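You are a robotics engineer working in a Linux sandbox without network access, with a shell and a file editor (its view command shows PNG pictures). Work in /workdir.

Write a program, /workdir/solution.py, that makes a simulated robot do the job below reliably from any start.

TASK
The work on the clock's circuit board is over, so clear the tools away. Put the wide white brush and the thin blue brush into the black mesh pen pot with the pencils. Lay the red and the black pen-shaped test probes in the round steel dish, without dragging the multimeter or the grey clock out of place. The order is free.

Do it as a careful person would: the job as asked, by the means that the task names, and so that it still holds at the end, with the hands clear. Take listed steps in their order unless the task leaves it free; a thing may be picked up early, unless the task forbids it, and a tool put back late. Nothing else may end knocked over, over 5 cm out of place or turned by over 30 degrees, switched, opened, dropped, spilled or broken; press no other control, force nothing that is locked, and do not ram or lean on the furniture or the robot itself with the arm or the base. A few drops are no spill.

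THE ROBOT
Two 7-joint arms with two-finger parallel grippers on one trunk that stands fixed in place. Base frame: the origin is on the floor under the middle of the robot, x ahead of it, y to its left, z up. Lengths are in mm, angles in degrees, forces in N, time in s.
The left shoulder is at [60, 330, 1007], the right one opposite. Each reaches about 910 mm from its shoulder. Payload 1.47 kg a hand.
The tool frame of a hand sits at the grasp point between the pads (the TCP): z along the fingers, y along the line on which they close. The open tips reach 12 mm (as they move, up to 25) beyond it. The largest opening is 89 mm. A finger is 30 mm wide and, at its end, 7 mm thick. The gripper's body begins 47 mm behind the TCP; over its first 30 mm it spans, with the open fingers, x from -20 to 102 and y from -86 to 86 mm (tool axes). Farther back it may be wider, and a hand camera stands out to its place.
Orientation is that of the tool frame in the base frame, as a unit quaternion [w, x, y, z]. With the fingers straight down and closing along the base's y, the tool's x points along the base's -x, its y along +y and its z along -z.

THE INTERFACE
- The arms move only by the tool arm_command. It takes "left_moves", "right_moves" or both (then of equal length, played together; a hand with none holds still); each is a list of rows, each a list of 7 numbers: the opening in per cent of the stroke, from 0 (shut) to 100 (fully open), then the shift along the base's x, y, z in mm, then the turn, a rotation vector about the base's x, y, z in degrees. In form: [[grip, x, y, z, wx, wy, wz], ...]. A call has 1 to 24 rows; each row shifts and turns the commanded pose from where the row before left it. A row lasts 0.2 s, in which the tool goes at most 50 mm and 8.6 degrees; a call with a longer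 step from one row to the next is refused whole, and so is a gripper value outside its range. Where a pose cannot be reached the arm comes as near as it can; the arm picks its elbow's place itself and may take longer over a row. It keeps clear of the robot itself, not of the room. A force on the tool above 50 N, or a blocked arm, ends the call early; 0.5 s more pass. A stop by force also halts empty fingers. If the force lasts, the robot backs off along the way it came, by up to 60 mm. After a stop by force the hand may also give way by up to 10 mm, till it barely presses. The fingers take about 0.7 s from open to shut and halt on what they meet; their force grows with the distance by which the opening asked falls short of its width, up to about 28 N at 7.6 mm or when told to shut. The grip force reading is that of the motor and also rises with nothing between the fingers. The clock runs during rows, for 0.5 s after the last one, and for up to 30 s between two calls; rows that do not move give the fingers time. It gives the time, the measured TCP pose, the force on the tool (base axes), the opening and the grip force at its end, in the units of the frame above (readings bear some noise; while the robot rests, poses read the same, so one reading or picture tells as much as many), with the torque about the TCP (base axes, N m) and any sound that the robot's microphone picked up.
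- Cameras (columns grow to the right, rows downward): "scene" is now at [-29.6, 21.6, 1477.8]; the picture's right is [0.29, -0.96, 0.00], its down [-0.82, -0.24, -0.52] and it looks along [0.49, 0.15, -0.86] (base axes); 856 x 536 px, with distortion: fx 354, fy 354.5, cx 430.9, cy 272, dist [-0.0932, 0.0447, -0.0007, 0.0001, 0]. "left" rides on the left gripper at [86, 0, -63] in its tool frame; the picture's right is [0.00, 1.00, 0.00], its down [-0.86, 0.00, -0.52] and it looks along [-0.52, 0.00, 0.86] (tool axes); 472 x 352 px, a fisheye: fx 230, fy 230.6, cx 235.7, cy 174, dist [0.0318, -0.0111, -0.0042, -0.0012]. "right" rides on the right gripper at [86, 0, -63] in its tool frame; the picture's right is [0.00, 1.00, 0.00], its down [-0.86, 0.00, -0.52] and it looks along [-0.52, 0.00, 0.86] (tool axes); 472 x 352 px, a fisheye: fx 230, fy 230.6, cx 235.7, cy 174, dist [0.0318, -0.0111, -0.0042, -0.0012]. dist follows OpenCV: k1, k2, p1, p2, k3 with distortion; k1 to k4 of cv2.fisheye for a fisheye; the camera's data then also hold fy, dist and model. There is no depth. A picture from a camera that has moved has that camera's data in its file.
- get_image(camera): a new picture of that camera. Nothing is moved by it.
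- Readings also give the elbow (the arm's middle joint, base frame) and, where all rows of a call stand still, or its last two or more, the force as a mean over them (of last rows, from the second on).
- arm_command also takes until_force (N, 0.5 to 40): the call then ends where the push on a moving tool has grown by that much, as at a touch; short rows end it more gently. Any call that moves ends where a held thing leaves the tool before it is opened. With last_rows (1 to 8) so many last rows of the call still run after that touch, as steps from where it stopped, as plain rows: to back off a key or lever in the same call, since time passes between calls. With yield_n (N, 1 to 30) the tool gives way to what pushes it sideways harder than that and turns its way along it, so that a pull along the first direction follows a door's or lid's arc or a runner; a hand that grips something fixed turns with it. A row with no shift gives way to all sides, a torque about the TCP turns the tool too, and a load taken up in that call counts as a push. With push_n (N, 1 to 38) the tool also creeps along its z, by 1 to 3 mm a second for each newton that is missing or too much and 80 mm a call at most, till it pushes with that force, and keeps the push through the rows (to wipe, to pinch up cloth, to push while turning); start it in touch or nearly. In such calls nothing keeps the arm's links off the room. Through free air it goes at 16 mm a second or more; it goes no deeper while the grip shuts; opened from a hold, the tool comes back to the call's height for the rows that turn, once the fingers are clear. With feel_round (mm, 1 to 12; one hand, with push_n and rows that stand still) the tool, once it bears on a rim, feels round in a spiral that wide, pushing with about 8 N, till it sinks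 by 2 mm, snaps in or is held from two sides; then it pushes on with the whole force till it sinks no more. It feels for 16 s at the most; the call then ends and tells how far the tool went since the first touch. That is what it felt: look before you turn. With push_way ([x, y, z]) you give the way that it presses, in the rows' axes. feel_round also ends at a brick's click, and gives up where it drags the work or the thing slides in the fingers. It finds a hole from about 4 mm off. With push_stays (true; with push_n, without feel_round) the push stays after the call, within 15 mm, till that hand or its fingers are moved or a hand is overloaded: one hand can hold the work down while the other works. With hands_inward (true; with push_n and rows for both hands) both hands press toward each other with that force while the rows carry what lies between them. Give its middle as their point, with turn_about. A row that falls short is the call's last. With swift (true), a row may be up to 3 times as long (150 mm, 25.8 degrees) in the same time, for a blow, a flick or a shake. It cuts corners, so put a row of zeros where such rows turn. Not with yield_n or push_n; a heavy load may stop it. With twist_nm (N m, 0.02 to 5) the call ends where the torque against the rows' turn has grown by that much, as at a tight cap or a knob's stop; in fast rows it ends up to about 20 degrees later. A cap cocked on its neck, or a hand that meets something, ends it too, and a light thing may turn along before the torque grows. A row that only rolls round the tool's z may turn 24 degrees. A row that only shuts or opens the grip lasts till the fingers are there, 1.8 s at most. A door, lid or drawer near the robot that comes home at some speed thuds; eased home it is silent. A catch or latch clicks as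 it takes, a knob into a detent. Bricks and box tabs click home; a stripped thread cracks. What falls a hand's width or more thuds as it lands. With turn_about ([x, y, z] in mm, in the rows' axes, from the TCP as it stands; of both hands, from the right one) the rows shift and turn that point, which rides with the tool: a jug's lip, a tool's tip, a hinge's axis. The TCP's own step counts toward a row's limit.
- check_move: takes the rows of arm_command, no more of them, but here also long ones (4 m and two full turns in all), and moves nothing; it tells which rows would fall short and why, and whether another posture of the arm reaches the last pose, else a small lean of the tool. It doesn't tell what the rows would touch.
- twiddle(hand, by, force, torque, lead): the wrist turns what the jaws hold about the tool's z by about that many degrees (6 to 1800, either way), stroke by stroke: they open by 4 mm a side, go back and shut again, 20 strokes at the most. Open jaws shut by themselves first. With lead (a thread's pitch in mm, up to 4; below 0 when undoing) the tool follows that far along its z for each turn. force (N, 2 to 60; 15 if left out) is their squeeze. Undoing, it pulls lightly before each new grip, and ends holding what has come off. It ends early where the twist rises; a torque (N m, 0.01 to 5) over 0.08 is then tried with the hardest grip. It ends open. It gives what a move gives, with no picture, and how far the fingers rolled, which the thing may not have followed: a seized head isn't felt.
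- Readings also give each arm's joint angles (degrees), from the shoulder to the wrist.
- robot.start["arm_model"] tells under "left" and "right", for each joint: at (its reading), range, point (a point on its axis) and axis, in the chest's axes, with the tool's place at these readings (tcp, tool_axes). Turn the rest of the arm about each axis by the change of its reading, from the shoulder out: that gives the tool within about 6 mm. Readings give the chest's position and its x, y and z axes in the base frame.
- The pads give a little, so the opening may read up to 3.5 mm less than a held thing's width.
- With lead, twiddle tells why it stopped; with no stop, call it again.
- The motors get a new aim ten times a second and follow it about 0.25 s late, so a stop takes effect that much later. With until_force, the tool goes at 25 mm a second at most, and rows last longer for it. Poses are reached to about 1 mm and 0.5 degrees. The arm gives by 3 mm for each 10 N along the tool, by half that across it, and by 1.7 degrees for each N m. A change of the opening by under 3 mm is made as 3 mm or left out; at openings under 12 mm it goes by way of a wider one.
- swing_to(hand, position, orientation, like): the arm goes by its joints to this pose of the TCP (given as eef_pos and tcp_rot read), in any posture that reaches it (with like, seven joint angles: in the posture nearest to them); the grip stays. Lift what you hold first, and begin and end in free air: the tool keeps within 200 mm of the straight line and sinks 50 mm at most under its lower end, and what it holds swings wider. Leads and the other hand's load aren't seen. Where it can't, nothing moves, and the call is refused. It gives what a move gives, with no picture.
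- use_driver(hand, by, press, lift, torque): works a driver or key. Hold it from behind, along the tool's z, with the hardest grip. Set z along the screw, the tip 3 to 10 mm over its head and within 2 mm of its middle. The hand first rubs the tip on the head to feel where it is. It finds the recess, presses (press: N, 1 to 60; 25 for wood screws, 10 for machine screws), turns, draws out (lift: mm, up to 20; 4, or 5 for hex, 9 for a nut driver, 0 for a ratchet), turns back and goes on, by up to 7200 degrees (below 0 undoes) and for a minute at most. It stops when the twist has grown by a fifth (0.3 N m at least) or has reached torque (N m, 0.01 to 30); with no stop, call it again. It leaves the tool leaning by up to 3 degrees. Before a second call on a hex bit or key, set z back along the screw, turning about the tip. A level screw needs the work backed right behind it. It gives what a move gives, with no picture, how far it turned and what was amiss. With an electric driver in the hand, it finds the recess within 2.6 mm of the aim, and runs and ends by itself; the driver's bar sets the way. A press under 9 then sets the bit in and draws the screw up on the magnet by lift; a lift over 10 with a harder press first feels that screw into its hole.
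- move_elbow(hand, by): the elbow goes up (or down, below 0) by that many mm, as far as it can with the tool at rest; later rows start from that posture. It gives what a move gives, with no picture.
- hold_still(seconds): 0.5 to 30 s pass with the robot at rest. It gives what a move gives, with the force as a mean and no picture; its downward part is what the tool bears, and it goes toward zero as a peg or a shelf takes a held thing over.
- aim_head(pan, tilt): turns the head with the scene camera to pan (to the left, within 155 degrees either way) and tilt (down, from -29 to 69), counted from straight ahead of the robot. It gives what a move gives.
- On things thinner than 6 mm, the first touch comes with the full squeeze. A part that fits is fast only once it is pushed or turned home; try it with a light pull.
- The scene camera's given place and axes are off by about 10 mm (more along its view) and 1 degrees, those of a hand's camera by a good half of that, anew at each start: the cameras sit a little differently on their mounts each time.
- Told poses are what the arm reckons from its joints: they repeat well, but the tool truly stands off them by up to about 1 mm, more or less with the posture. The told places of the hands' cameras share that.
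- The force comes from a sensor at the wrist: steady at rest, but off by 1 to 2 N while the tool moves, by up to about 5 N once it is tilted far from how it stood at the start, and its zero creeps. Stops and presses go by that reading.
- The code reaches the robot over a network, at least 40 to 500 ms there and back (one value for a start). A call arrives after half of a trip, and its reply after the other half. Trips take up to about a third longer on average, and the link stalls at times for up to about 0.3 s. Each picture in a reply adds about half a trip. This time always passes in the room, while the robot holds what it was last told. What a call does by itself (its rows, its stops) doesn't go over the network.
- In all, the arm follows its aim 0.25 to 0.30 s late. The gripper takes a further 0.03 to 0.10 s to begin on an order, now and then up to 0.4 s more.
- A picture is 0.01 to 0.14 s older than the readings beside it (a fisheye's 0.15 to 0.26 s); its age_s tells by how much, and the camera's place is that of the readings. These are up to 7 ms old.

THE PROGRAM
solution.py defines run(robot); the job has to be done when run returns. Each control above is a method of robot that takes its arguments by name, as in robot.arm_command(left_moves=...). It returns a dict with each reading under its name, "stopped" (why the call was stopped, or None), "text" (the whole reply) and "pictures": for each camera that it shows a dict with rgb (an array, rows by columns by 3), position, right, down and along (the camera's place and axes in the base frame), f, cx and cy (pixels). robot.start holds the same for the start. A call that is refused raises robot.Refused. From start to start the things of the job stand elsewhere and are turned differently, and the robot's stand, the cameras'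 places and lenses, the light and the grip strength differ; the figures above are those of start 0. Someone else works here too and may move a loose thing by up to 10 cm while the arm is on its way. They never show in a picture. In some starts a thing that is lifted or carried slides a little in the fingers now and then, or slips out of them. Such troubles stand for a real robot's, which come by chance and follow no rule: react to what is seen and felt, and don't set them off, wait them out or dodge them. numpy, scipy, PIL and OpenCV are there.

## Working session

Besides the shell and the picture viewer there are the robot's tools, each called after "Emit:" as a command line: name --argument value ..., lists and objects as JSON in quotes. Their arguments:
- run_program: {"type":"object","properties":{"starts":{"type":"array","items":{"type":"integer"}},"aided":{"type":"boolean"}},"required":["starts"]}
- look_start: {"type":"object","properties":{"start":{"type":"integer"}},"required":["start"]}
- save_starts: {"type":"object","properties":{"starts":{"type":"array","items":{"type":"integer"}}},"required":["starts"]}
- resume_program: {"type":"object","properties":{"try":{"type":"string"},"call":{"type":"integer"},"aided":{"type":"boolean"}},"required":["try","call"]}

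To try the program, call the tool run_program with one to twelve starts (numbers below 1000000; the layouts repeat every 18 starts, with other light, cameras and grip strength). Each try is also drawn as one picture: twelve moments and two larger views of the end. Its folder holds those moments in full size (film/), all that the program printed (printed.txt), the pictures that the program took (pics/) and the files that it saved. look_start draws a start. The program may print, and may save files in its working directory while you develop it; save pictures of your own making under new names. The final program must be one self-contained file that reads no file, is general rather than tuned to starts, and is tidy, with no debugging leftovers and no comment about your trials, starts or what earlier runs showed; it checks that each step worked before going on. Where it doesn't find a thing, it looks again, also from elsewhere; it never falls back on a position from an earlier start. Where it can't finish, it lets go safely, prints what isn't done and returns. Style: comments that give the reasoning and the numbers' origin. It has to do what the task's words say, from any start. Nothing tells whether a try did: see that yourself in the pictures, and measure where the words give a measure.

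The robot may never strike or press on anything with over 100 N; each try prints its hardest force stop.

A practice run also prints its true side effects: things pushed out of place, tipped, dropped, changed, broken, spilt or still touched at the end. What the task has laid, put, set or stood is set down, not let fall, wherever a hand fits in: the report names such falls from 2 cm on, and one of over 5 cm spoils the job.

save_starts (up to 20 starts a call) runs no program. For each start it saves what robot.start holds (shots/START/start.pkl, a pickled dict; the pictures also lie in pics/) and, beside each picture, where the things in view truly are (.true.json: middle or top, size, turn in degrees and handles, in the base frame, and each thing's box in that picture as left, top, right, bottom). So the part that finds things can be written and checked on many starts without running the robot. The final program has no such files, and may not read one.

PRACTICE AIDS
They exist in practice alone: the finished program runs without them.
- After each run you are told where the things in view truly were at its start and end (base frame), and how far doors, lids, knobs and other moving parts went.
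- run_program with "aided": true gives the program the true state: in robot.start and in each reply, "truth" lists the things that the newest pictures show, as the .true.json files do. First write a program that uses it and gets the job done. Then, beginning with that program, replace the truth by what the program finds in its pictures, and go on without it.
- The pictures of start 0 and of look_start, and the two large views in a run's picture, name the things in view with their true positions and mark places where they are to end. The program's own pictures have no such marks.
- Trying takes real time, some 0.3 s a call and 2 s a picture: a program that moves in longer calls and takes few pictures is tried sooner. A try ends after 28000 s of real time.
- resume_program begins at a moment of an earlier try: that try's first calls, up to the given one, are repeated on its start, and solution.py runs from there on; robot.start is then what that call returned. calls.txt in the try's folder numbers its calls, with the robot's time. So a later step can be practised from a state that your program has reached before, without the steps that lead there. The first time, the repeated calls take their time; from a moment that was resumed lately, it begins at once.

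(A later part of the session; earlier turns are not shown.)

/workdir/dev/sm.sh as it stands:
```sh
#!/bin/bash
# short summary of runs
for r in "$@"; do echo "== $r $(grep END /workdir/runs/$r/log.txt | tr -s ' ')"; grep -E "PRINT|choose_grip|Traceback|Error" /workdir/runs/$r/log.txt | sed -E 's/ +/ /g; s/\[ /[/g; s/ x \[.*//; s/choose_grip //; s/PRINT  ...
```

Emit:
run_program --starts '[29,31,32,33,34,35]' --aided true

```text
start 29: the program ran to its end; ended at 465 s after 242 calls; force stops 0; side effects: none; picture: runs/016_start29/film.png
truly, at the start (base frame, mm): flat brush middle [679.0, 106.0, 774.0], turned 171.0 degrees; pen pot middle [656.0, -258.0, 802.0], turned 115.0 degrees; fine brush middle [559.0, -131.0, 756.0], turned -20.0 degrees; test probe middle [657.0, 271.0, 759.0], turned -88.0 degrees; steel parts dish middle [630.0, 460.0, 774.0], turned -90.0 degrees; test probe middle [703.0, 350.0, 758.0], turned -90.0 degrees; multimeter middle [540.0, 284.0, 768.0], turned 158.0 degrees; alarm clock middle [705.0, 196.0, 772.0], turned -95.0 degrees; range dial middle [542.0, 289.0, 785.0], turned to 135.0 degrees (shut 0.0, open 270.0); computer mouse middle [647.0, 11.0, 773.0], turned -91.0 degrees; test lead plug middle [546.0, 323.0, 788.0], turned 158.0 degrees; short pencil middle [647.0, -249.0, 823.0], turned 115.0 degrees; test lead plug middle [552.0, 336.0, 788.0], turned 158.0 degrees; menu mouse button middle [685.0, -6.0, 775.0], slid to -0.0 (shut 0.0, open 1.0); main mouse button middle [686.0, 26.0, 775.0], slid to -0.0 (shut 0.0, open 1.0); short pencil middle [665.0, -267.0, 823.0], turned 115.0 degrees
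truly, at the end (base frame, mm): flat brush middle [656.0, -239.0, 835.0], turned 133.0 degrees; pen pot middle [657.0, -258.0, 802.0], turned 115.0 degrees; fine brush middle [639.0, -284.0, 840.0], turned -102.0 degrees; test probe middle [631.0, 469.0, 773.0], turned 19.0 degrees; steel parts dish middle [630.0, 460.0, 774.0], turned -90.0 degrees; test probe middle [641.0, 453.0, 774.0], turned 34.0 degrees; multimeter middle [546.0, 305.0, 768.0], turned 159.0 degrees; alarm clock middle [705.0, 196.0, 772.0], turned -95.0 degrees; test lead plug middle [552.0, 345.0, 788.0], turned 159.0 degrees; test lead plug middle [557.0, 358.0, 788.0], turned 159.0 degrees; range dial middle [547.0, 310.0, 785.0], turned to 135.0 degrees (shut 0.0, open 270.0); test lead middle [598.0, 447.0, 780.0]; short pencil middle [647.0, -249.0, 822.0], turned 94.0 degrees; short pencil middle [663.0, -269.0, 822.0], turned 121.0 degrees; test lead middle [514.0, 339.0, 694.0]; travel adaptor middle [549.0, 686.0, 798.0], turned -90.0 degrees
truly, parts that move: range dial turns from 0 (shut) to 270 (open) degrees: 135 at the start, 135 to 135 on the way, 135 at the end; menu mouse button slides from 0 (shut) to 1 (open) mm: -0 at the start, -0 to -0 on the way, -0 at the end; main mouse button slides from 0 (shut) to 1 (open) mm: -0 at the start, -0 to -0 on the way, -0 at the end; keypad enter key slides from 0 (shut) to 4 (open) mm: -0 at the start, -0 to -0 on the way, -0 at the end; keypad period key slides from 0 (shut) to 4 (open) mm: -0 at the start, -0 to -0 on the way, -0 at the end; keypad zero key slides from 0 (shut) to 4 (open) mm: -0 at the start, -0 to -0 on the way, -0 at the end; keypad three key slides from 0 (shut) to 4 (open) mm: -0 at the start, -0 to -0 on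 the way, -0 at the end; scroll wheel turns from 0 (shut) to 360 (open) degrees: -0 at the start, -0 to -0 on the way, -0 at the end

start 31: the program ran to its end; ended at 491 s after 250 calls; force stops 0; side effects: none; picture: runs/016_start31/film.png
truly, at the start (base frame, mm): flat brush middle [679.0, 157.0, 774.0], turned 171.0 degrees; pen pot middle [675.0, -200.0, 802.0], turned -165.0 degrees; fine brush middle [718.0, -73.0, 756.0], turned 25.0 degrees; test probe middle [657.0, 321.0, 759.0], turned -88.0 degrees; steel parts dish middle [630.0, 510.0, 774.0], turned -90.0 degrees; test probe middle [706.0, 400.0, 759.0], turned -90.0 degrees; multimeter middle [540.0, 336.0, 766.0], turned -3.0 degrees; alarm clock middle [705.0, 246.0, 772.0], turned -95.0 degrees; test lead plug middle [546.0, 284.0, 787.0], turned -3.0 degrees; test lead plug middle [546.0, 298.0, 787.0], turned -3.0 degrees; range dial middle [540.0, 332.0, 783.0], turned to 135.0 degrees (shut 0.0, open 270.0); short pencil middle [664.0, -207.0, 823.0], turned -165.0 degrees; short pencil middle [686.0, -193.0, 823.0], turned -165.0 degrees; computer mouse middle [647.0, 61.0, 773.0], turned -91.0 degrees; menu mouse button middle [685.0, 44.0, 775.0], slid to -0.0 (shut 0.0, open 1.0); main mouse button middle [686.0, 76.0, 775.0], slid to -0.0 (shut 0.0, open 1.0)
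truly, at the end (base frame, mm): flat brush middle [661.0, -210.0, 836.0], turned 168.0 degrees; pen pot middle [676.0, -200.0, 802.0], turned -165.0 degrees; fine brush middle [684.0, -169.0, 840.0], turned 66.0 degrees; test probe middle [622.0, 523.0, 774.0], turned 43.0 degrees; steel parts dish middle [630.0, 510.0, 774.0], turned -90.0 degrees; test probe middle [640.0, 501.0, 773.0], turned 26.0 degrees; multimeter middle [540.0, 336.0, 766.0], turned -3.0 degrees; alarm clock middle [705.0, 246.0, 772.0], turned -95.0 degrees; range dial middle [540.0, 332.0, 783.0], turned to 135.0 degrees (shut 0.0, open 270.0); test lead plug middle [546.0, 298.0, 787.0], turned -3.0 degrees; test lead plug middle [546.0, 284.0, 787.0], turned -3.0 degrees; test lead middle [527.0, 311.0, 722.0]; short pencil middle [664.0, -204.0, 822.0], turned -160.0 degrees; short pencil middle [686.0, -192.0, 823.0], turned -170.0 degrees; test lead middle [506.0, 381.0, 655.0]; ribbon cable middle [667.0, 246.0, 777.0], its own corners [[664.0, 254.0, 762.0], [664.0, 237.0, 762.0], [677.0, 238.0, 788.0], [678.0, 255.0, 788.0]], 53% lying open
truly, parts that move: range dial turns from 0 (shut) to 270 (open) degrees: 135 at the start, 135 to 135 on the way, 135 at the end; menu mouse button slides from 0 (shut) to 1 (open) mm: -0 at the start, -0 to -0 on the way, -0 at the end; main mouse button slides from 0 (shut) to 1 (open) mm: -0 at the start, -0 to -0 on the way, -0 at the end; keypad enter key slides from 0 (shut) to 4 (open) mm: -0 at the start, -0 to -0 on the way, -0 at the end; keypad period key slides from 0 (shut) to 4 (open) mm: -0 at the start, -0 to -0 on the way, -0 at the end; keypad three key slides from 0 (shut) to 4 (open) mm: -0 at the start, -0 to -0 on the way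, -0 at the end; scroll wheel turns from 0 (shut) to 360 (open) degrees: -0 at the start, -0 to -0 on the way, -0 at the end; keypad plus key slides from 0 (shut) to 4 (open) mm: -0 at the start, -0 to -0 on the way, -0 at the end

start 32: the program ran to its end; ended at 471 s after 247 calls; force stops 0; side effects: none; picture: runs/016_start32/film.png
truly, at the start (base frame, mm): flat brush middle [579.0, 156.0, 774.0], turned 171.0 degrees; pen pot middle [623.0, -95.0, 802.0], turned 140.0 degrees; fine brush middle [455.0, -115.0, 756.0], turned 79.0 degrees; test probe middle [557.0, 321.0, 759.0], turned -88.0 degrees; steel parts dish middle [530.0, 510.0, 774.0], turned -90.0 degrees; test probe middle [717.0, 597.0, 758.0], turned 95.0 degrees; multimeter middle [467.0, 276.0, 766.0], turned 15.0 degrees; alarm clock middle [605.0, 246.0, 772.0], turned -95.0 degrees; range dial middle [468.0, 272.0, 783.0], turned to 135.0 degrees (shut 0.0, open 270.0); computer mouse middle [547.0, 61.0, 773.0], turned -91.0 degrees; test lead plug middle [485.0, 241.0, 787.0], turned 15.0 degrees; test lead plug middle [489.0, 228.0, 787.0], turned 15.0 degrees; menu mouse button middle [585.0, 44.0, 775.0], slid to -0.0 (shut 0.0, open 1.0); main mouse button middle [586.0, 76.0, 775.0], slid to -0.0 (shut 0.0, open 1.0); short pencil middle [611.0, -91.0, 823.0], turned 140.0 degrees; short pencil middle [635.0, -100.0, 823.0], turned 140.0 degrees
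truly, at the end (base frame, mm): flat brush middle [632.0, -109.0, 836.0], turned -12.0 degrees; pen pot middle [623.0, -95.0, 802.0], turned 140.0 degrees; fine brush middle [609.0, -88.0, 826.0], turned 134.0 degrees; test probe middle [527.0, 516.0, 776.0], turned 29.0 degrees; steel parts dish middle [530.0, 510.0, 774.0], turned -90.0 degrees; test probe middle [540.0, 507.0, 773.0], turned 37.0 degrees; multimeter middle [468.0, 281.0, 766.0], turned 16.0 degrees; alarm clock middle [605.0, 246.0, 772.0], turned -95.0 degrees; test lead middle [511.0, 419.0, 782.0]; range dial middle [469.0, 277.0, 783.0], turned to 135.0 degrees (shut 0.0, open 270.0); test lead plug middle [486.0, 247.0, 787.0], turned 16.0 degrees; test lead plug middle [490.0, 233.0, 787.0], turned 16.0 degrees; computer power button middle [705.0, -503.0, 1121.0], slid to -0.0 (shut 0.0, open 2.0); plastic jug middle [634.0, -363.0, 818.0], turned -10.0 degrees; ribbon cable middle [567.0, 246.0, 777.0], its own corners [[564.0, 254.0, 762.0], [564.0, 237.0, 762.0], [577.0, 237.0, 788.0], [578.0, 254.0, 788.0]], 53% lying open; clock circuit board middle [549.0, 239.0, 757.0], turned -90.0 degrees
truly, parts that move: range dial turns from 0 (shut) to 270 (open) degrees: 135 at the start, 135 to 135 on the way, 135 at the end; menu mouse button slides from 0 (shut) to 1 (open) mm: -0 at the start, -0 to -0 on the way, -0 at the end; main mouse button slides from 0 (shut) to 1 (open) mm: -0 at the start, -0 to -0 on the way, -0 at the end; keypad enter key slides from 0 (shut) to 4 (open) mm: -0 at the start, -0 to -0 on the way, -0 at the end; keypad period key slides from 0 (shut) to 4 (open) mm: -0 at the start, -0 to -0 on the way, -0 at the end; keypad three key slides from 0 (shut)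 to 4 (open) mm: -0 at the start, -0 to -0 on the way, -0 at the end; scroll wheel turns from 0 (shut) to 360 (open) degrees: -0 at the start, -0 to -0 on the way, -0 at the end; keypad plus key slides from 0 (shut) to 4 (open) mm: -0 at the start, -0 to -0 on the way, -0 at the end

start 33: the program ran to its end; ended at 588 s after 315 calls; force stops 0; side effects: none; picture: runs/016_start33/film.png
truly, at the start (base frame, mm): flat brush middle [579.0, 106.0, 774.0], turned 171.0 degrees; pen pot middle [486.0, -175.0, 802.0], turned -73.0 degrees; fine brush middle [538.0, -77.0, 756.0], turned 178.0 degrees; test probe middle [557.0, 271.0, 759.0], turned -88.0 degrees; steel parts dish middle [530.0, 460.0, 774.0], turned -90.0 degrees; test probe middle [735.0, 510.0, 758.0], turned -61.0 degrees; multimeter middle [434.0, 269.0, 766.0], turned 178.0 degrees; alarm clock middle [605.0, 196.0, 772.0], turned -95.0 degrees; short pencil middle [478.0, -165.0, 823.0], turned -73.0 degrees; short pencil middle [494.0, -185.0, 823.0], turned -73.0 degrees; test lead plug middle [427.0, 307.0, 787.0], turned 178.0 degrees; test lead plug middle [428.0, 321.0, 787.0], turned 178.0 degrees; range dial middle [434.0, 273.0, 783.0], turned to 135.0 degrees (shut 0.0, open 270.0); computer mouse middle [547.0, 11.0, 773.0], turned -91.0 degrees; menu mouse button middle [585.0, -6.0, 775.0], slid to -0.0 (shut 0.0, open 1.0); main mouse button middle [586.0, 26.0, 775.0], slid to -0.0 (shut 0.0, open 1.0)
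truly, at the end (base frame, mm): flat brush middle [463.0, -179.0, 836.0], turned 158.0 degrees; pen pot middle [486.0, -181.0, 802.0], turned -74.0 degrees; fine brush middle [488.0, -205.0, 830.0], turned -32.0 degrees; test probe middle [530.0, 437.0, 778.0], turned 1.0 degrees; steel parts dish middle [529.0, 459.0, 774.0], turned -90.0 degrees; test probe middle [525.0, 471.0, 776.0], turned 28.0 degrees; multimeter middle [434.0, 269.0, 766.0], turned 178.0 degrees; alarm clock middle [605.0, 196.0, 772.0], turned -95.0 degrees; test lead plug middle [428.0, 321.0, 787.0], turned 178.0 degrees; test lead plug middle [427.0, 307.0, 787.0], turned 178.0 degrees; range dial middle [434.0, 273.0, 783.0], turned to 135.0 degrees (shut 0.0, open 270.0); short pencil middle [503.0, -184.0, 823.0], turned -77.0 degrees; short pencil middle [486.0, -168.0, 822.0], turned -51.0 degrees; test lead middle [513.0, 413.0, 762.0]; plastic jug middle [634.0, -413.0, 818.0], turned -10.0 degrees; computer power button middle [705.0, -553.0, 1121.0], slid to -0.0 (shut 0.0, open 2.0)
truly, parts that move: range dial turns from 0 (shut) to 270 (open) degrees: 135 at the start, 135 to 135 on the way, 135 at the end; menu mouse button slides from 0 (shut) to 1 (open) mm: -0 at the start, -0 to -0 on the way, -0 at the end; main mouse button slides from 0 (shut) to 1 (open) mm: -0 at the start, -0 to -0 on the way, -0 at the end; keypad enter key slides from 0 (shut) to 4 (open) mm: -0 at the start, -0 to -0 on the way, -0 at the end; keypad period key slides from 0 (shut) to 4 (open) mm: -0 at the start, -0 to -0 on the way, -0 at the end; keypad three key slides from 0 (shut) to 4 (open) mm: -0 at the start, -0 to -0 on the way, -0 at the end; scroll wheel turns from 0 (shut) to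 360 (open) degrees: -0 at the start, -0 to -0 on the way, -0 at the end; keypad plus key slides from 0 (shut) to 4 (open) mm: -0 at the start, -0 to -0 on the way, -0 at the end

start 34: the program ran to its end; ended at 857 s after 482 calls; force stops 0; side effects: none; picture: runs/016_start34/film.png
truly, at the start (base frame, mm): flat brush middle [629.0, 106.0, 774.0], turned 171.0 degrees; pen pot middle [585.0, -133.0, 802.0], turned 60.0 degrees; fine brush middle [480.0, -176.0, 756.0], turned -87.0 degrees; test probe middle [607.0, 271.0, 759.0], turned -88.0 degrees; steel parts dish middle [580.0, 460.0, 774.0], turned -90.0 degrees; test probe middle [656.0, 350.0, 759.0], turned -89.0 degrees; multimeter middle [511.0, 303.0, 766.0], turned 16.0 degrees; alarm clock middle [655.0, 196.0, 772.0], turned -95.0 degrees; range dial middle [512.0, 299.0, 783.0], turned to 135.0 degrees (shut 0.0, open 270.0); test lead plug middle [530.0, 269.0, 787.0], turned 16.0 degrees; test lead plug middle [534.0, 255.0, 787.0], turned 16.0 degrees; short pencil middle [587.0, -120.0, 823.0], turned 60.0 degrees; short pencil middle [583.0, -146.0, 823.0], turned 60.0 degrees; test lead middle [506.0, 266.0, 726.0]; computer mouse middle [597.0, 11.0, 773.0], turned -91.0 degrees; test lead middle [474.0, 344.0, 685.0]
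truly, at the end (base frame, mm): flat brush middle [589.0, -155.0, 834.0], turned -121.0 degrees; pen pot middle [585.0, -134.0, 802.0], turned 60.0 degrees; fine brush middle [570.0, -106.0, 840.0], turned 96.0 degrees; test probe middle [584.0, 473.0, 773.0], turned 2.0 degrees; steel parts dish middle [580.0, 460.0, 774.0], turned -90.0 degrees; test probe middle [579.0, 444.0, 775.0], turned -1.0 degrees; multimeter middle [511.0, 303.0, 766.0], turned 16.0 degrees; alarm clock middle [655.0, 196.0, 772.0], turned -95.0 degrees; range dial middle [512.0, 299.0, 783.0], turned to 135.0 degrees (shut 0.0, open 270.0); test lead plug middle [530.0, 269.0, 787.0], turned 16.0 degrees; test lead plug middle [534.0, 255.0, 787.0], turned 16.0 degrees; test lead middle [486.0, 270.0, 732.0]; short pencil middle [579.0, -143.0, 821.0], turned 84.0 degrees; short pencil middle [585.0, -120.0, 823.0], turned 53.0 degrees; test lead middle [458.0, 349.0, 673.0]; travel adaptor middle [499.0, 686.0, 798.0], turned -90.0 degrees
truly, parts that move: range dial turns from 0 (shut) to 270 (open) degrees: 135 at the start, 135 to 135 on the way, 135 at the end; menu mouse button slides from 0 (shut) to 1 (open) mm: -0 at the start, -0 to -0 on the way, -0 at the end; main mouse button slides from 0 (shut) to 1 (open) mm: -0 at the start, -0 to -0 on the way, -0 at the end; keypad enter key slides from 0 (shut) to 4 (open) mm: -0 at the start, -0 to -0 on the way, -0 at the end; keypad period key slides from 0 (shut) to 4 (open) mm: -0 at the start, -0 to -0 on the way, -0 at the end; keypad three key slides from 0 (shut) to 4 (open) mm: -0 at the start, -0 to -0 on the way, -0 at the end; scroll wheel turns from 0 (shut) to 360 (open) degrees: -0 at the start, -0 to -0 on the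 way, -0 at the end; keypad plus key slides from 0 (shut) to 4 (open) mm: -0 at the start, -0 to -0 on the way, -0 at the end
331 Setback: the pot is not where it was.
406 Setback: the pot is not where it was.
481 Setback: the pot is not where it was.
555 Setback: the pot is not where it was.
628 Setback: the pot is not where it was.

start 35: the program ran to its end; ended at 533 s after 287 calls; force stops 0; side effects: none; picture: runs/016_start35/film.png
truly, at the start (base frame, mm): flat brush middle [629.0, 106.0, 774.0], turned 171.0 degrees; pen pot middle [600.0, -217.0, 802.0], turned -143.0 degrees; fine brush middle [506.0, -189.0, 756.0], turned -81.0 degrees; test probe middle [607.0, 271.0, 759.0], turned -88.0 degrees; steel parts dish middle [580.0, 460.0, 774.0], turned -90.0 degrees; test probe middle [656.0, 350.0, 759.0], turned -89.0 degrees; multimeter middle [531.0, 279.0, 766.0], turned -5.0 degrees; alarm clock middle [655.0, 196.0, 772.0], turned -95.0 degrees; test lead plug middle [536.0, 240.0, 787.0], turned -5.0 degrees; test lead plug middle [535.0, 226.0, 787.0], turned -5.0 degrees; range dial middle [531.0, 275.0, 783.0], turned to 135.0 degrees (shut 0.0, open 270.0); short pencil middle [607.0, -206.0, 823.0], turned -143.0 degrees; short pencil middle [593.0, -228.0, 823.0], turned -143.0 degrees; computer mouse middle [597.0, 11.0, 773.0], turned -91.0 degrees; test lead middle [509.0, 245.0, 734.0]; menu mouse button middle [635.0, -6.0, 775.0], slid to -0.0 (shut 0.0, open 1.0)
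truly, at the end (base frame, mm): flat brush middle [591.0, -236.0, 836.0], turned -159.0 degrees; pen pot middle [600.0, -218.0, 802.0], turned -138.0 degrees; fine brush middle [584.0, -208.0, 828.0], turned -171.0 degrees; test probe middle [579.0, 480.0, 775.0], turned 10.0 degrees; steel parts dish middle [580.0, 461.0, 774.0], turned -89.0 degrees; test probe middle [585.0, 454.0, 774.0], turned 17.0 degrees; multimeter middle [531.0, 279.0, 766.0], turned -5.0 degrees; alarm clock middle [655.0, 196.0, 772.0], turned -95.0 degrees; range dial middle [531.0, 275.0, 783.0], turned to 135.0 degrees (shut 0.0, open 270.0); short pencil middle [590.0, -224.0, 821.0], turned -119.0 degrees; test lead plug middle [536.0, 240.0, 787.0], turned -5.0 degrees; short pencil middle [606.0, -207.0, 822.0], turned -160.0 degrees; test lead plug middle [535.0, 226.0, 787.0], turned -5.0 degrees; test lead middle [489.0, 249.0, 741.0]; test lead middle [459.0, 349.0, 683.0]; travel adaptor middle [499.0, 686.0, 798.0], turned -90.0 degrees
truly, parts that move: range dial turns from 0 (shut) to 270 (open) degrees: 135 at the start, 135 to 135 on the way, 135 at the end; menu mouse button slides from 0 (shut) to 1 (open) mm: -0 at the start, -0 to -0 on the way, -0 at the end; main mouse button slides from 0 (shut) to 1 (open) mm: -0 at the start, -0 to -0 on the way, -0 at the end; keypad enter key slides from 0 (shut) to 4 (open) mm: -0 at the start, -0 to -0 on the way, -0 at the end; keypad period key slides from 0 (shut) to 4 (open) mm: -0 at the start, -0 to -0 on the way, -0 at the end; keypad three key slides from 0 (shut) to 4 (open) mm: -0 at the start, -0 to -0 on the way, -0 at the end; scroll wheel turns from 0 (shut) to 360 (open) degrees: -0 at the start, -0 to -0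 on the way, -0 at the end; keypad plus key slides from 0 (shut) to 4 (open) mm: -0 at the start, -0 to -0 on the way, -0 at the end
```

```bash
cd /workdir; ls; wc -l src/*.py; cat src/g_job.py
```

```text
build.py
dev
mont.py
pics
runs
shots
show.py
solution.py
src
start0
tab.py
v
  156 src/a_head.py
  204 src/b_view.py
  240 src/c_find.py
  191 src/d_arm.py
  115 src/e_desk.py
  246 src/f_plan.py
  463 src/g_job.py
 1615 total
# ---------------------------------------------------------------------------------- the job

# The first look over the desk: (camera's place, heading, tilt of the hand). The hand turns a lot
# between the views, which is what lets the camera's mount be told from the mat's height.
SURVEY = {"right": [((500, -60, 1090), -40, 10), ((600, -110, 1070), -100, 28), ((720, -130, 1070), -170, 31),
                    ((660, 40, 1040), -150, 22), ((540, -70, 1070), -200, 20), ((580, -300, 1060), -270, -4)],
          "left": [((510, 330, 1080), 40, 10), ((620, 460, 1030), 110, 25), ((760, 480, 1020), 190, 31),
                   ((700, 280, 1020), 170, 25), ((560, 260, 1030), 100, 20), ((620, 540, 1040), 265, -4)]}
SURVEYED = {"right": (-350, 250), "left": (50, 680)}
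REST = {"right": ((450, -340, 1150), -180, 10), "left": ((450, 400, 1150), 180, 10)}
ROUGH_FLOOR = 750.0     # a desk's usual height; the calibration starts from it


class Job:
    def __init__(self, robot):
        self.arms = {side: Arm(robot, side) for side in ("right", "left")}
        self.desk = Desk(ROUGH_FLOOR)
        self.planners = {side: Planner(arm, self.other(arm), self.desk) for side, arm in self.arms.items()}
        self.recent = None      # (spot, views) of the last look round, till something is handled
        self.origin = None      # where the tool in the hand lay, as a goal for putting it back
        self.watching = False   # whether the idle hand's camera is on the pot
        self.done = set()       # the tools that have been seen in their places

    def other(self, arm):
        return self.arms["left" if arm.side == "right" else "right"]

    # ------------------------------------------------------------------ moving

    def posture(self, arm, camera, bearing, tilt):
        tool = turn(UP, bearing) @ turn(np.array([0, 1.0, 0]), tilt) @ np.diag([-1.0, 1, -1])
        return arm.chain.inverse((camera - tool @ CAMERA_AT)[None], tool[None])[0][0]

    def go(self, arm, joints):
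        """Take the empty hand to a posture."""
        if np.abs(joints - arm.joints).max() < 2:
            return
        way = self.planners[arm.side].route(arm.joints, joints, arm.gap)
        if way is None:
            arm.withdraw(60)
            way = self.planners[arm.side].route(arm.joints, joints, arm.gap)
        if way is None:
            raise Setback(f"no clear way for the {arm.side} arm")
        arched = np.abs(way - np.linspace(way[0], way[-1], len(way))).max() > 1
        stops = sorted({len(way) // 5, len(way) * 4 // 5, len(way) - 1}) if arched else [len(way) - 1]
        for last, stop in zip([0] + stops, stops):
            if stop > last and not arm.swing(way[stop]):
                arm.follow(list(zip(*arm.chain.forward(way[last + 1:stop + 1])[:2])), 40, 8)

    def carry(self, arm, way):
        """Take the hand with its load gently along a way."""
        poses = list(zip(*arm.chain.forward(way[1:])[:2]))
        if arm.can_follow(poses):
            arm.follow(poses, 30, 6)
        elif not all(arm.swing(joints) for joints in way[::-5][::-1]):
            raise Setback("the robot refused the way")

    def rest(self, arm):
        self.go(arm, self.posture(arm, *REST[arm.side]))

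    def take_turn(self, arm):
        """Only one arm works at a time."""
        self.rest(self.other(arm))
        return self.planners[arm.side]

    # ------------------------------------------------------------------ looking

    def survey(self):
        """Calibrate both cameras, map the desk and note where everything is."""
        desk, views, floors = self.desk, {}, []
        for side, arm in self.arms.items():
            views[side] = []
            arm.jaws(89)
            for offset in ((0, 0, 0), (-35, 20, 15)):
                for camera, bearing, tilt in SURVEY[side]:
                    if arm.swing(self.posture(arm, np.add(camera, offset), bearing, tilt)):
                        views[side].append(arm.look())
                arm.mount, floor, error = calibrate(views[side], np.arange(380.0, 920), np.arange(*SURVEYED[side], 1.0), ROUGH_FLOOR)
                if error < 1.2:
                    break
            if error > 3:
                raise Setback(f"the {side} camera's views of the desk do not agree")
            floors.append(floor)
            arm.palette = Palette(views[side], grid(np.arange(490, 800, 3), np.arange(-260, 580, 3), floor).reshape(-1, 3))
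            for view in views[side]:
                view.classify(arm.palette)
            arm.swing(self.posture(arm, *REST[side]))
        desk.floor = np.mean(floors)
        for side, ys in (("right", desk.ys[desk.ys < 170]), ("left", desk.ys[desk.ys >= 170])):
            desk.map_clutter(views[side], desk.xs, ys)
        desk.find_edges()
        for shape, handling in HANDLING.items():
            low, high = SURVEYED[handling.side]
            middle = np.array([desk.front + 200, (low + high) / 2])
            self.find_home(handling.home, views[handling.side], middle, 300)
            self.find_stick(shape, views[handling.side], middle, 300)

    def find_home(self, home, views, spot, reach):
        """Look for the pot or the dish within reach of a spot; tells whether it is there."""
        desk = self.desk
        score, place = (find_pot if home == "pot" else find_dish)(views, desk.floor, *desk.window(spot, reach, 6))
        if score < (0.25 if home == "pot" else 0.35):
            return False
        setattr(desk, home, place)
        desk.field = None
        if home == "dish":
            for view in views:
                view.mark_dish(place)
        elif len(views) > 1:
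            for pencil in PENCILS:
                stick = find_standing(pencil, views, place)
                if stick.score > pencil.least:
                    desk.sticks[pencil] = stick
        return True

    def find_stick(self, shape, views, spot, reach, last=None):
        """Look for a tool within reach of a spot, in and on its container, and where it last was."""
        desk, home = self.desk, HANDLING[shape].home
        found = [find_lying(shape, views, desk.mat, desk.bears, *desk.window(spot, reach))]
        if home == "pot" and desk.pot is not None:
            raised = find_raised(shape, views, desk.pot)
            touching = norm(raised.line()[:, :2] - desk.pot[:2]).min() < POT_RADIUS + 15
            found += [find_standing(shape, views, desk.pot)] + [raised] * int(touching)
        if home == "dish" and desk.dish is not None:
            inside = [find_lying(shape, views, desk.bowl, desk.bears, *desk.window(desk.dish, DISH_FLOOR_RADIUS))]
            if last and desk.over_dish(last.centre):
                inside.append(settle(last, views, desk.bowl, desk.bears))
            found = ([stick for stick in found if not desk.over_dish(stick.centre)]
                     + [stick for stick in inside if desk.over_dish(stick.centre)])
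        # Mesh and pencils hide much of what is in the pot, and steel gives less contrast than the mat.
        found = [stick for stick in found if stick.score > shape.least * (0.6 if self.is_home(stick) else 1)]
        if not found:
            return None
        desk.sticks[shape] = max(found, key=lambda stick: stick.score * (1.25 if self.is_home(stick) else 1))
        return desk.sticks[shape]

    def look_round(self, spot):
        """Three views of a spot from different sides. The containers near it are found anew."""
        if self.recent and norm(self.recent[0] - spot[:2]) < 60:
            return self.recent[1]
        desk, arm = self.desk, self.arms["left" if spot[1] > self.desk.right + 480 else "right"]
        planner, views = self.take_turn(arm), []
        target = np.r_[spot[:2], desk.floor + 25]
        inward = unit((arm.chain.points[0] - target) * [1, 1, 0])
        for bearing in (105, 0, -105):
            places = [target + turn(UP, bearing) @ inward * radius + inward * pull + UP * height
                      for radius, pull, height in ((110, 0, 250), (120, 0, 300), (110, 60, 270), (120, 40, 350), (70, 120, 320))]
            joints = planner.viewpoint(target, places)
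            if joints is not None:
                self.go(arm, joints)
                if arm.gap < 80:
                    arm.jaws(89)
                views.append(arm.look())
        if len(views) < 2:
            raise Setback("no viewpoint within reach")
        for home in ("pot", "dish"):
            place = getattr(desk, home)
            if place is not None and norm(place[:2] - spot[:2]) < 220:
                self.find_home(home, views, place, 130)
        self.recent = spot[:2], views
        return views

    def search_spots(self, near):
        """The place where a thing was last seen, then all the mat, the nearest parts first."""
        desk = self.desk
        spots = [np.array([desk.front + 190, y]) for y in np.linspace(desk.right + 130, desk.left - 130, 4)]
        return spots if near is None else [near[:2]] + sorted(spots, key=lambda spot: norm(spot - near[:2]))

    def locate(self, shape):
        """A fresh, close view of a tool, and of the clutter round it."""
        last = self.desk.sticks.pop(shape, None)
        for spot in self.search_spots(last and last.centre):
            views = self.look_round(spot)
            stick = self.find_stick(shape, views, spot, 250, last)
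            if stick and norm(stick.centre[:2] - self.recent[0]) > 90:
                views = self.look_round(stick.centre)
                stick = self.find_stick(shape, views, stick.centre, 150, last)
            if stick:
                self.desk.map_clutter(views, *self.desk.window(stick.centre, 170), without=stick)
                return stick
        self.desk.sticks.pop(shape, None)
        return None

    def locate_home(self, home):
        for spot in self.search_spots(getattr(self.desk, home)):
            if self.find_home(home, self.look_round(spot), spot, 200):
                return
        raise Setback(f"the {home} was not found")

    def is_home(self, stick):
        desk, (foot, top) = self.desk, sorted(stick.line()[[0, -1]], key=lambda end: end[2])
        if HANDLING[stick.shape].home == "dish":
            return (desk.dish is not None and norm(stick.centre[:2] - desk.dish[:2]) < 42
                    and stick.centre[2] < desk.floor + DISH_HEIGHT - 6)
        if desk.pot is None or top[2] < desk.floor + POT_HEIGHT + 15:
            return False
        at_rim = foot + (top - foot) * (desk.floor + POT_HEIGHT - foot[2]) / (top[2] - foot[2])
        return foot[2] < desk.floor + 30 and max(norm(foot[:2] - desk.pot[:2]), norm(at_rim[:2] - desk.pot[:2])) < POT_RADIUS + 2

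    def watch(self, arm):
        """Up to two views by the idle hand of the pot and of the brush that hangs above it."""
        watcher, pot = self.other(arm), self.desk.pot
        views, taken = [], []
        watcher.jaws(89)
        # A brush swivels about the line on which the fingers close, so that is the best line of sight.
        for bearing in sorted(np.arange(30.0, 181, 15), key=lambda bearing: -abs(heading(bearing) @ arm.tool[:, 1])):
            if len(views) < 2 and heading(bearing) @ arm.tool[:, 2] > -0.6 and all(abs(bearing - b) > 35 for b in taken):
                places = [pot + heading(bearing) * out + UP * height for out, height in ((240, 350), (280, 390), (210, 450))]
                joints = self.planners[watcher.side].viewpoint(pot + UP * 120, places)
                if joints is not None:
                    self.go(watcher, joints)
                    views.append(watcher.look())
                    taken.append(bearing)
        return views

    def see_in_hand(self, arm, views):
        """Measure how the stick sits between the pads, where it can only have swivelled and slid."""
        stick, pads = arm.held_stick(), arm.position + 18 * arm.tool[:, 2]
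        shape, directions = stick.shape, [0.4 * arm.tool[:, 1], np.cross(arm.tool[:, 1], stick.axis)]
        angle, slide = np.array(list(product(np.arange(-45.0, 46, 3), np.arange(-30.0, 31, 6)))).T
        swivel = turn(arm.tool[:, 1], angle)
        axes = swivel @ stick.axis
        guess = best_of(shape, views, pads + swivel @ (stick.centre - pads) + slide[:, None] * axes, axes, 1)[0]
        seen = refine(guess, views, directions, 3, slide=False)
        # Along its line the sum of what is seen counts: the mean would gain by hiding the handle's
        # faint end. A slide has to better that sum by 4 % for each centimetre.
        slide = np.arange(-40.0, 41, 2)
        centres = seen.at((pads - seen.centre) @ seen.axis + (stick.centre - pads) @ stick.axis + slide)
        scores, cover = stick_scores(shape, views, centres, np.tile(seen.axis, (len(slide), 1)))
        best = np.argmax(scores * np.maximum(cover, 0.5 * len(views)) * (1 - 0.004 * np.abs(slide)))
        if scores[best] > 0.4 * shape.least:
            arm.hold(Stick(shape, centres[best], seen.axis))

    # ------------------------------------------------------------------ handling

    def goals(self, planner, stick, home):
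        if home == "mat":
            return planner.on_mat(stick)
        if home == "back":
            return [self.origin] + planner.on_mat(stick)
        return planner.in_pot(stick.shape) if home == "pot" else planner.in_dish(stick.shape)

    def choose_grip(self, planner, stick, home, span, shunned):
        """The grip that is best together with the placing that it allows, or None."""
        goals, grips = self.goals(planner, stick, home), []
        # A narrow opening has to be aimed better, so it is only taken where a wide one has no room.
        for spare, cost in ((SPARE, 0), (SPARE / 2, 25)):
            if not grips or grips[0].cost > cost:
                grips += planner.grips(stick, span, HANDLING[stick.shape].width + spare, cost)
                grips = sorted((grip for grip in grips if all(norm(grip.position - p) > 7 for p in shunned)),
                               key=lambda grip: grip.cost)
        best = None, np.inf
        # The hand can face either way along the stick, which leads to quite different placings.
        for facing in (1, -1):
            for grip in [grip for grip in grips if facing * grip.tool[:, 0] @ stick.axis > 0][:2] if goals else []:
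                plan = planner.placing(in_tool(stick, grip.position, grip.tool), goals, grip.above, grip.gap)
                if plan and grip.cost + plan[0].cost < best[1]:
                    best = grip, grip.cost + plan[0].cost
        return best[0]

    def put_away(self, stick, shunned):
        """Take a tool to its container, or first to a better place on the mat if it lies awkwardly."""
        shape, handling = stick.shape, HANDLING[stick.shape]
        if getattr(self.desk, handling.home) is None:
            self.locate_home(handling.home)
            return
        arm, home = self.arms[handling.side], handling.home
        grip = self.choose_grip(self.take_turn(arm), stick, home, handling.span, shunned)
        cost = grip.cost if grip else np.inf
        if cost > 160:
            span = (-0.7 * shape.half_length, 0, handling.span[2])
            for helper in (arm, self.other(arm)):
                aside = self.choose_grip(self.take_turn(helper), stick, "mat", span, shunned)
                if aside and aside.cost + 130 < cost:
                    arm, home, grip = helper, "mat", aside
                    break
        if grip is None:
            shunned.clear()
            raise Setback(f"no way to take the {shape.name}")
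        self.take_turn(arm)
        self.recent = None
        self.pick_up(arm, stick, grip, shunned)
        self.put_down(arm, home)

    def pick_up(self, arm, stick, grip, shunned):
        """Go down round the tool, close the fingers and lift it."""
        shape, handling, desk = stick.shape, HANDLING[stick.shape], self.desk
        relative = frame(stick.axis, UP).T
        offset, tool = relative @ (grip.position - stick.centre), relative @ grip.tool
        arm.jaws(grip.gap)
        self.go(arm, grip.above)
        # Look on the way down, twice: the thing may have been moved since it was found.
        for height in (20, 6):
            stick = self.see_again(arm, stick)
            position = stick.centre + frame(stick.axis, UP) @ offset
            position[2] = grip.position[2]
            arm.follow([(np.r_[position[:2], arm.position[2]], frame(stick.axis, UP) @ tool)])
            if arm.feel(position + UP * height, 3, 5):
                shunned.append(grip.position)
                raise Setback(f"something is in the way to the {shape.name}")
        # Thin things are only held if the tips reach the ground, so that is felt for.
        low = stick.at((position - stick.centre) @ stick.axis)[2] - desk.ground(position) < 14
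        if arm.feel(position - UP * (6 if low else 0), 2, 2):
            if arm.position[2] > position[2] + 6:
                shunned.append(grip.position)
                raise Setback(f"something is in the way to the {shape.name}")
            stick.centre[2] += min(0.0, arm.position[2] - position[2])
            if low:
                arm.press()
        arm.jaws(0)
        if not EMPTY < arm.gap < handling.width + 6:
            arm.jaws(grip.gap)
            shunned.append(grip.position)
            raise Setback(f"the fingers missed the {shape.name}")
        overhang = 0.2 * shortfall(stick.centre[0] - desk.front, 45)
        self.origin = stick.centre, stick.axis, arm.tool[:, 2], grip.approach, overhang
        arm.hold(stick)
        # The pads centre the stick and line it up.
        arm.held.centre[1] = arm.held.axis[1] = 0
        arm.held.axis = unit(arm.held.axis)
        # A lead may be caught under the meter and would tow it. The leads run to the desk's front
        # edge, so once a probe is above the clutter, it goes toward that edge as it rises.
        slack = np.clip(arm.position[0] - desk.front - 100, 0, 45) if handling.home == "dish" else 0
        arm.follow([(arm.position + UP * CLUTTER_HEIGHT, arm.tool), (arm.position + grip.approach - [slack, 0, 0], arm.tool)], 15)

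    def see_again(self, arm, stick):
        """The stick as the hand that is over it sees it, which is best across its length."""
        view = arm.look()
        if self.desk.over_dish(stick.centre):
            view.mark_dish(self.desk.dish)
        seen = refine(stick, [view], [unit(np.cross(UP, stick.axis))], 2.5)
        if seen.score < max(0.3 * stick.score, 0.7 * stick.shape.least) or seen.apart(stick) > 15:
            raise Setback(f"the {stick.shape.name} is not where it was")
        return Stick(stick.shape, seen.at((stick.centre - seen.centre) @ seen.axis), seen.axis, stick.score)

    def put_down(self, arm, home):
        """Bring what the hand holds above its place, look, lower it by touch, and let go."""
        shape, gap, shunned = arm.held.shape, arm.gap + SPARE, []
        try:
            for attempt in range(5):
                pose = self.hover(arm, home, gap, shunned)
                # A touch well above the place is a rim or a pencil. If it keeps coming, the tool has
                # turned in the fingers and one end is down already.
                if self.lower(arm, pose, home, tolerance=(10, 10, 18, 25, 35)[attempt]):
                    break
                shunned.append(pose.position)
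                arm.follow([(pose.position + pose.approach, pose.tool)], 15)
            else:
                raise Setback(f"the {shape.name} did not go into its place")
        finally:
            self.desk.sticks[shape] = arm.held_stick() if arm.held else Stick(shape, arm.position, UP)
        arm.jaws(gap)
        arm.withdraw(75)

    def hover(self, arm, home, gap, shunned):
        """Get above the place; each look from there may call for another pose. Returns the last."""
        planner, looked = self.planners[arm.side], False
        for look_again in (home in ("pot", "dish"),) * 2 + (False,):
            goals = self.goals(planner, arm.held_stick(), home)
            plan = goals and planner.placing(arm.held, goals, arm.joints, gap, shunned, stay=1.0 if looked else 0.0)
            near = plan and (norm(plan[0].position + plan[0].approach - arm.position) < 40
                             and angle_between(plan[0].tool, arm.tool) < 25)
            if near:
                arm.follow([(plan[0].position + plan[0].approach, plan[0].tool)], 15)
            else:
                if looked:      # the watching arm may be in the way
                    self.rest(self.other(arm))
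                    plan = goals and planner.placing(arm.held, goals, arm.joints, gap, shunned)
                if not plan:
                    raise Setback(f"no way to put the {arm.held.shape.name} in its place")
                self.carry(arm, plan[1])
            if (looked and near) or not look_again:
                return plan[0]
            self.look_before_placing(arm, home)
            looked = True

    def look_before_placing(self, arm, home):
        """Find the container once more, and see how the tool sits in the fingers."""
        desk, before = self.desk, getattr(self.desk, home)
        own = arm.look()
        views = self.watch(arm) if home == "pot" else []
        self.watching = bool(views)
        if (views or home == "dish") and not self.find_home(home, views or [own], before, 130):
            raise Setback(f"the {home} is not where it was")
        for shape, stick in desk.sticks.items():
            if shape in HANDLING and HANDLING[shape].home == home and norm(stick.centre[:2] - before[:2]) < 60:
                stick.centre = stick.centre + getattr(desk, home) - before
        if views:
            self.see_in_hand(arm, views + [own])

    def lower(self, arm, pose, home, tolerance):
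        """Go down till the tool rests; tells whether that happened where it should."""
        way_down = -unit(pose.approach)
        if not arm.can_follow([(pose.position, pose.tool)]):
            return False
        if not arm.feel(pose.position - 14 * way_down, 2, 4) and not arm.feel(pose.position + 15 * way_down, 1.5, 2):
            return False
        if (pose.position - arm.position) @ way_down > tolerance:
            return False
        if home == "pot" and self.watching:
            # The pot's floor feels just like the mat, so only a look tells that the pot is still there.
            before = self.desk.pot
            if self.find_home("pot", [self.other(arm).look()], before, 130) and norm(self.desk.pot - before) > 20:
                return False
        return True

    def recover(self):
        """Get both hands empty and clear of the desk."""
        self.recent = None
        for arm in self.arms.values():
            if arm.held:
                try:
                    self.rest(self.other(arm))
                    self.put_down(arm, "back")
                except Setback as setback:
                    print(f"Setback: {setback}.")
            if arm.held:
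                arm.feel(np.r_[arm.position[:2], self.desk.floor], 2, 4)
            if arm.grip == 0:       # the fingers may still have hold of a lead
                arm.jaws(arm.gap + SPARE)
            if arm.position[2] < self.desk.floor + 180:
                arm.withdraw(self.desk.floor + 180 - arm.position[2])

    def attempt(self, step, *arguments):
        """Do a step; if it fails, say why and get the hands free."""
        try:
            return step(*arguments)
        except Setback as setback:
            print(f"Setback: {setback}.")
        try:
            self.recover()
        except Setback as setback:
            print(f"Setback: {setback}.")

    def attend_to(self, shape, shunned):
        """Look where a tool is, and handle it unless it is in its place; tells whether it was seen."""
        stick = self.locate(shape)
        if stick and self.is_home(stick):
            self.done.add(shape)
        elif stick:
            # Whatever shares its container may be disturbed, and is looked at again afterwards.
            self.done -= {other for other in HANDLING if HANDLING[other].home == HANDLING[shape].home}
            self.put_away(stick, shunned)
        return stick is not None

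    def work(self):
        """Go on till every tool has been seen in its place, or has had its share of attempts."""
        self.survey()
        shunned, attempts = {shape: [] for shape in HANDLING}, dict.fromkeys(HANDLING, 9)
        while waiting := [shape for shape in HANDLING if shape not in self.done and attempts[shape] > 0]:
            shape = waiting[0]
            seen = self.attempt(self.attend_to, shape, shunned[shape])
            # A search of the whole mat that found nothing is made twice at the most.
            attempts[shape] -= 0 if shape in self.done else 5 if seen is False else 1


def run(robot):
    job = Job(robot)
    job.attempt(job.work)
    for arm in job.arms.values():
        job.attempt(job.rest, arm)
    for shape, handling in HANDLING.items():
        if shape not in job.done:
            print(f"Not done: the {shape.name} is not in the {handling.home}.")
```

```bash
cd /workdir; dev/sm.sh 016_start29 016_start31 016_start32 016_start33 016_start34 016_start35 | cut -c1-200
```

```text
== 016_start29  465 END real 979
 100 left dish grip 1 gap 22 s -14 [701.8 365. 777.6] z [0. 0. -100.]
 180 left dish grip 52 gap 22 s -19 [656.1 290.8 778.6] z [0. -7. -100.]
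 274 right pot grip 17 gap 19 s 42 [597.7 -145.7 777.6] z [0. 0. -100.]
 371 right pot grip 48 gap 39 s 48 [632. 112.7 782.6] z [29. 2. -96.]
== 016_start31  491 END real 943
 97 left dish grip 0 gap 22 s -6 [704.8 408.5 777.6] z [0. 0. -100.]
 185 left dish grip 5 gap 22 s -22 [655.8 344.5 777.6] z [0. 0. -100.]
 291 right pot grip 72 gap 19 s 40 [754. -55.8 779.4] z [13. 6. -99.]
 384 right pot grip 172 gap 39 s 42 [635.4 160. 787.1] z [47. 17. -87.]
 384 right mat grip 188 gap 39 s 10 [668.3 157.6 788.3] z [36. 2. -93.]
 397 left mat grip 175 gap 39 s 8 [670.5 158.3 788.9] z [21. -3. -98.]
== 016_start32  471 END real 884
 98 left dish grip 1 gap 22 s -7 [719.6 581.3 778.9] z [-1. 7. -100.]
 172 left dish grip 6 gap 22 s -26 [557.3 346.9 778. ] z [0. 0. -100.]
 254 right pot grip 129 gap 19 s 39 [462.3 -78.2 778.9] z [-1. -7. -100.]
 371 right pot grip 73 gap 39 s 47 [532. 164.1 780. ] z [13. -2. -99.]
== 016_start33  588 END real 1054
 101 left dish grip 2 gap 22 s -6 [732.9 514.6 777.8] z [0. 0. -100.]
 181 left dish grip 43 gap 15 s -22 [558. 291.4 777.8] z [0. 0. -100.]
 298 right pot grip 198 gap 12 s 38 [500.5 -75.4 777.8] z [0. 0. -100.]
 298 right mat grip 0 gap 19 s 1 [537.3 -77.1 777.8] z [0. 0. -100.]
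 352 right pot grip 30 gap 19 s 42 [564.8 -74.5 777.8] z [0. 0. -100.]
 456 right pot grip 17 gap 39 s 49 [531.2 114.7 782.9] z [28. -11. -95.]
== 016_start34  857 END real 1416
 102 left dish grip 3 gap 22 s -19 [657.1 369.6 778.1] z [0. -7. -100.]
 199 left dish grip 7 gap 22 s -23 [608.2 295.3 778.1] z [0. -7. -100.]
 290 right pot grip 120 gap 19 s 38 [482.9 -215.1 777.1] z [0. 0. -100.]
 331 !! the pot is not where it was.
 366 right pot grip 83 gap 19 s 38 [480.9 -210.8 777.1] z [0. 0. -100.]
 406 !! the pot is not where it was.
 442 right pot grip 84 gap 19 s 38 [480.4 -212.1 777.1] z [0. 0. -100.]
 481 !! the pot is not where it was.
 515 right pot grip 75 gap 19 s 38 [479.4 -211.1 777.1] z [0. 0. -100.]
 555 !! the pot is not where it was.
 590 right pot grip 33 gap 19 s 42 [621. -255.5 777.1] z [0. 0. -100.]
 628 !! the pot is not where it was.
 664 right pot grip 29 gap 19 s 42 [620.7 -256.2 777.1] z [0. 0. -100.]
 763 right pot grip 101 gap 39 s 46 [585.3 112.2 780.2] z [9. 6. -99.]
== 016_start35  533 END real 976
 100 left dish grip 0 gap 22 s -6 [656.2 358.5 777.5] z [0. 0. -100.]
 182 left dish grip 41 gap 15 s -21 [607.4 292.3 779.4] z [-7. 7. -100.]
 286 right pot NONE (1s)
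 286 right mat grip 8 gap 19 s -19 [503.1 -170.9 777.5] z [0. 0. -100.]
 337 right pot grip 38 gap 19 s 38 [501.3 -98.7 777.5] z [0. 0. -100.]
 433 right pot grip 50 gap 39 s 47 [583.8 111.8 781.2] z [16. 5. -99.]
```

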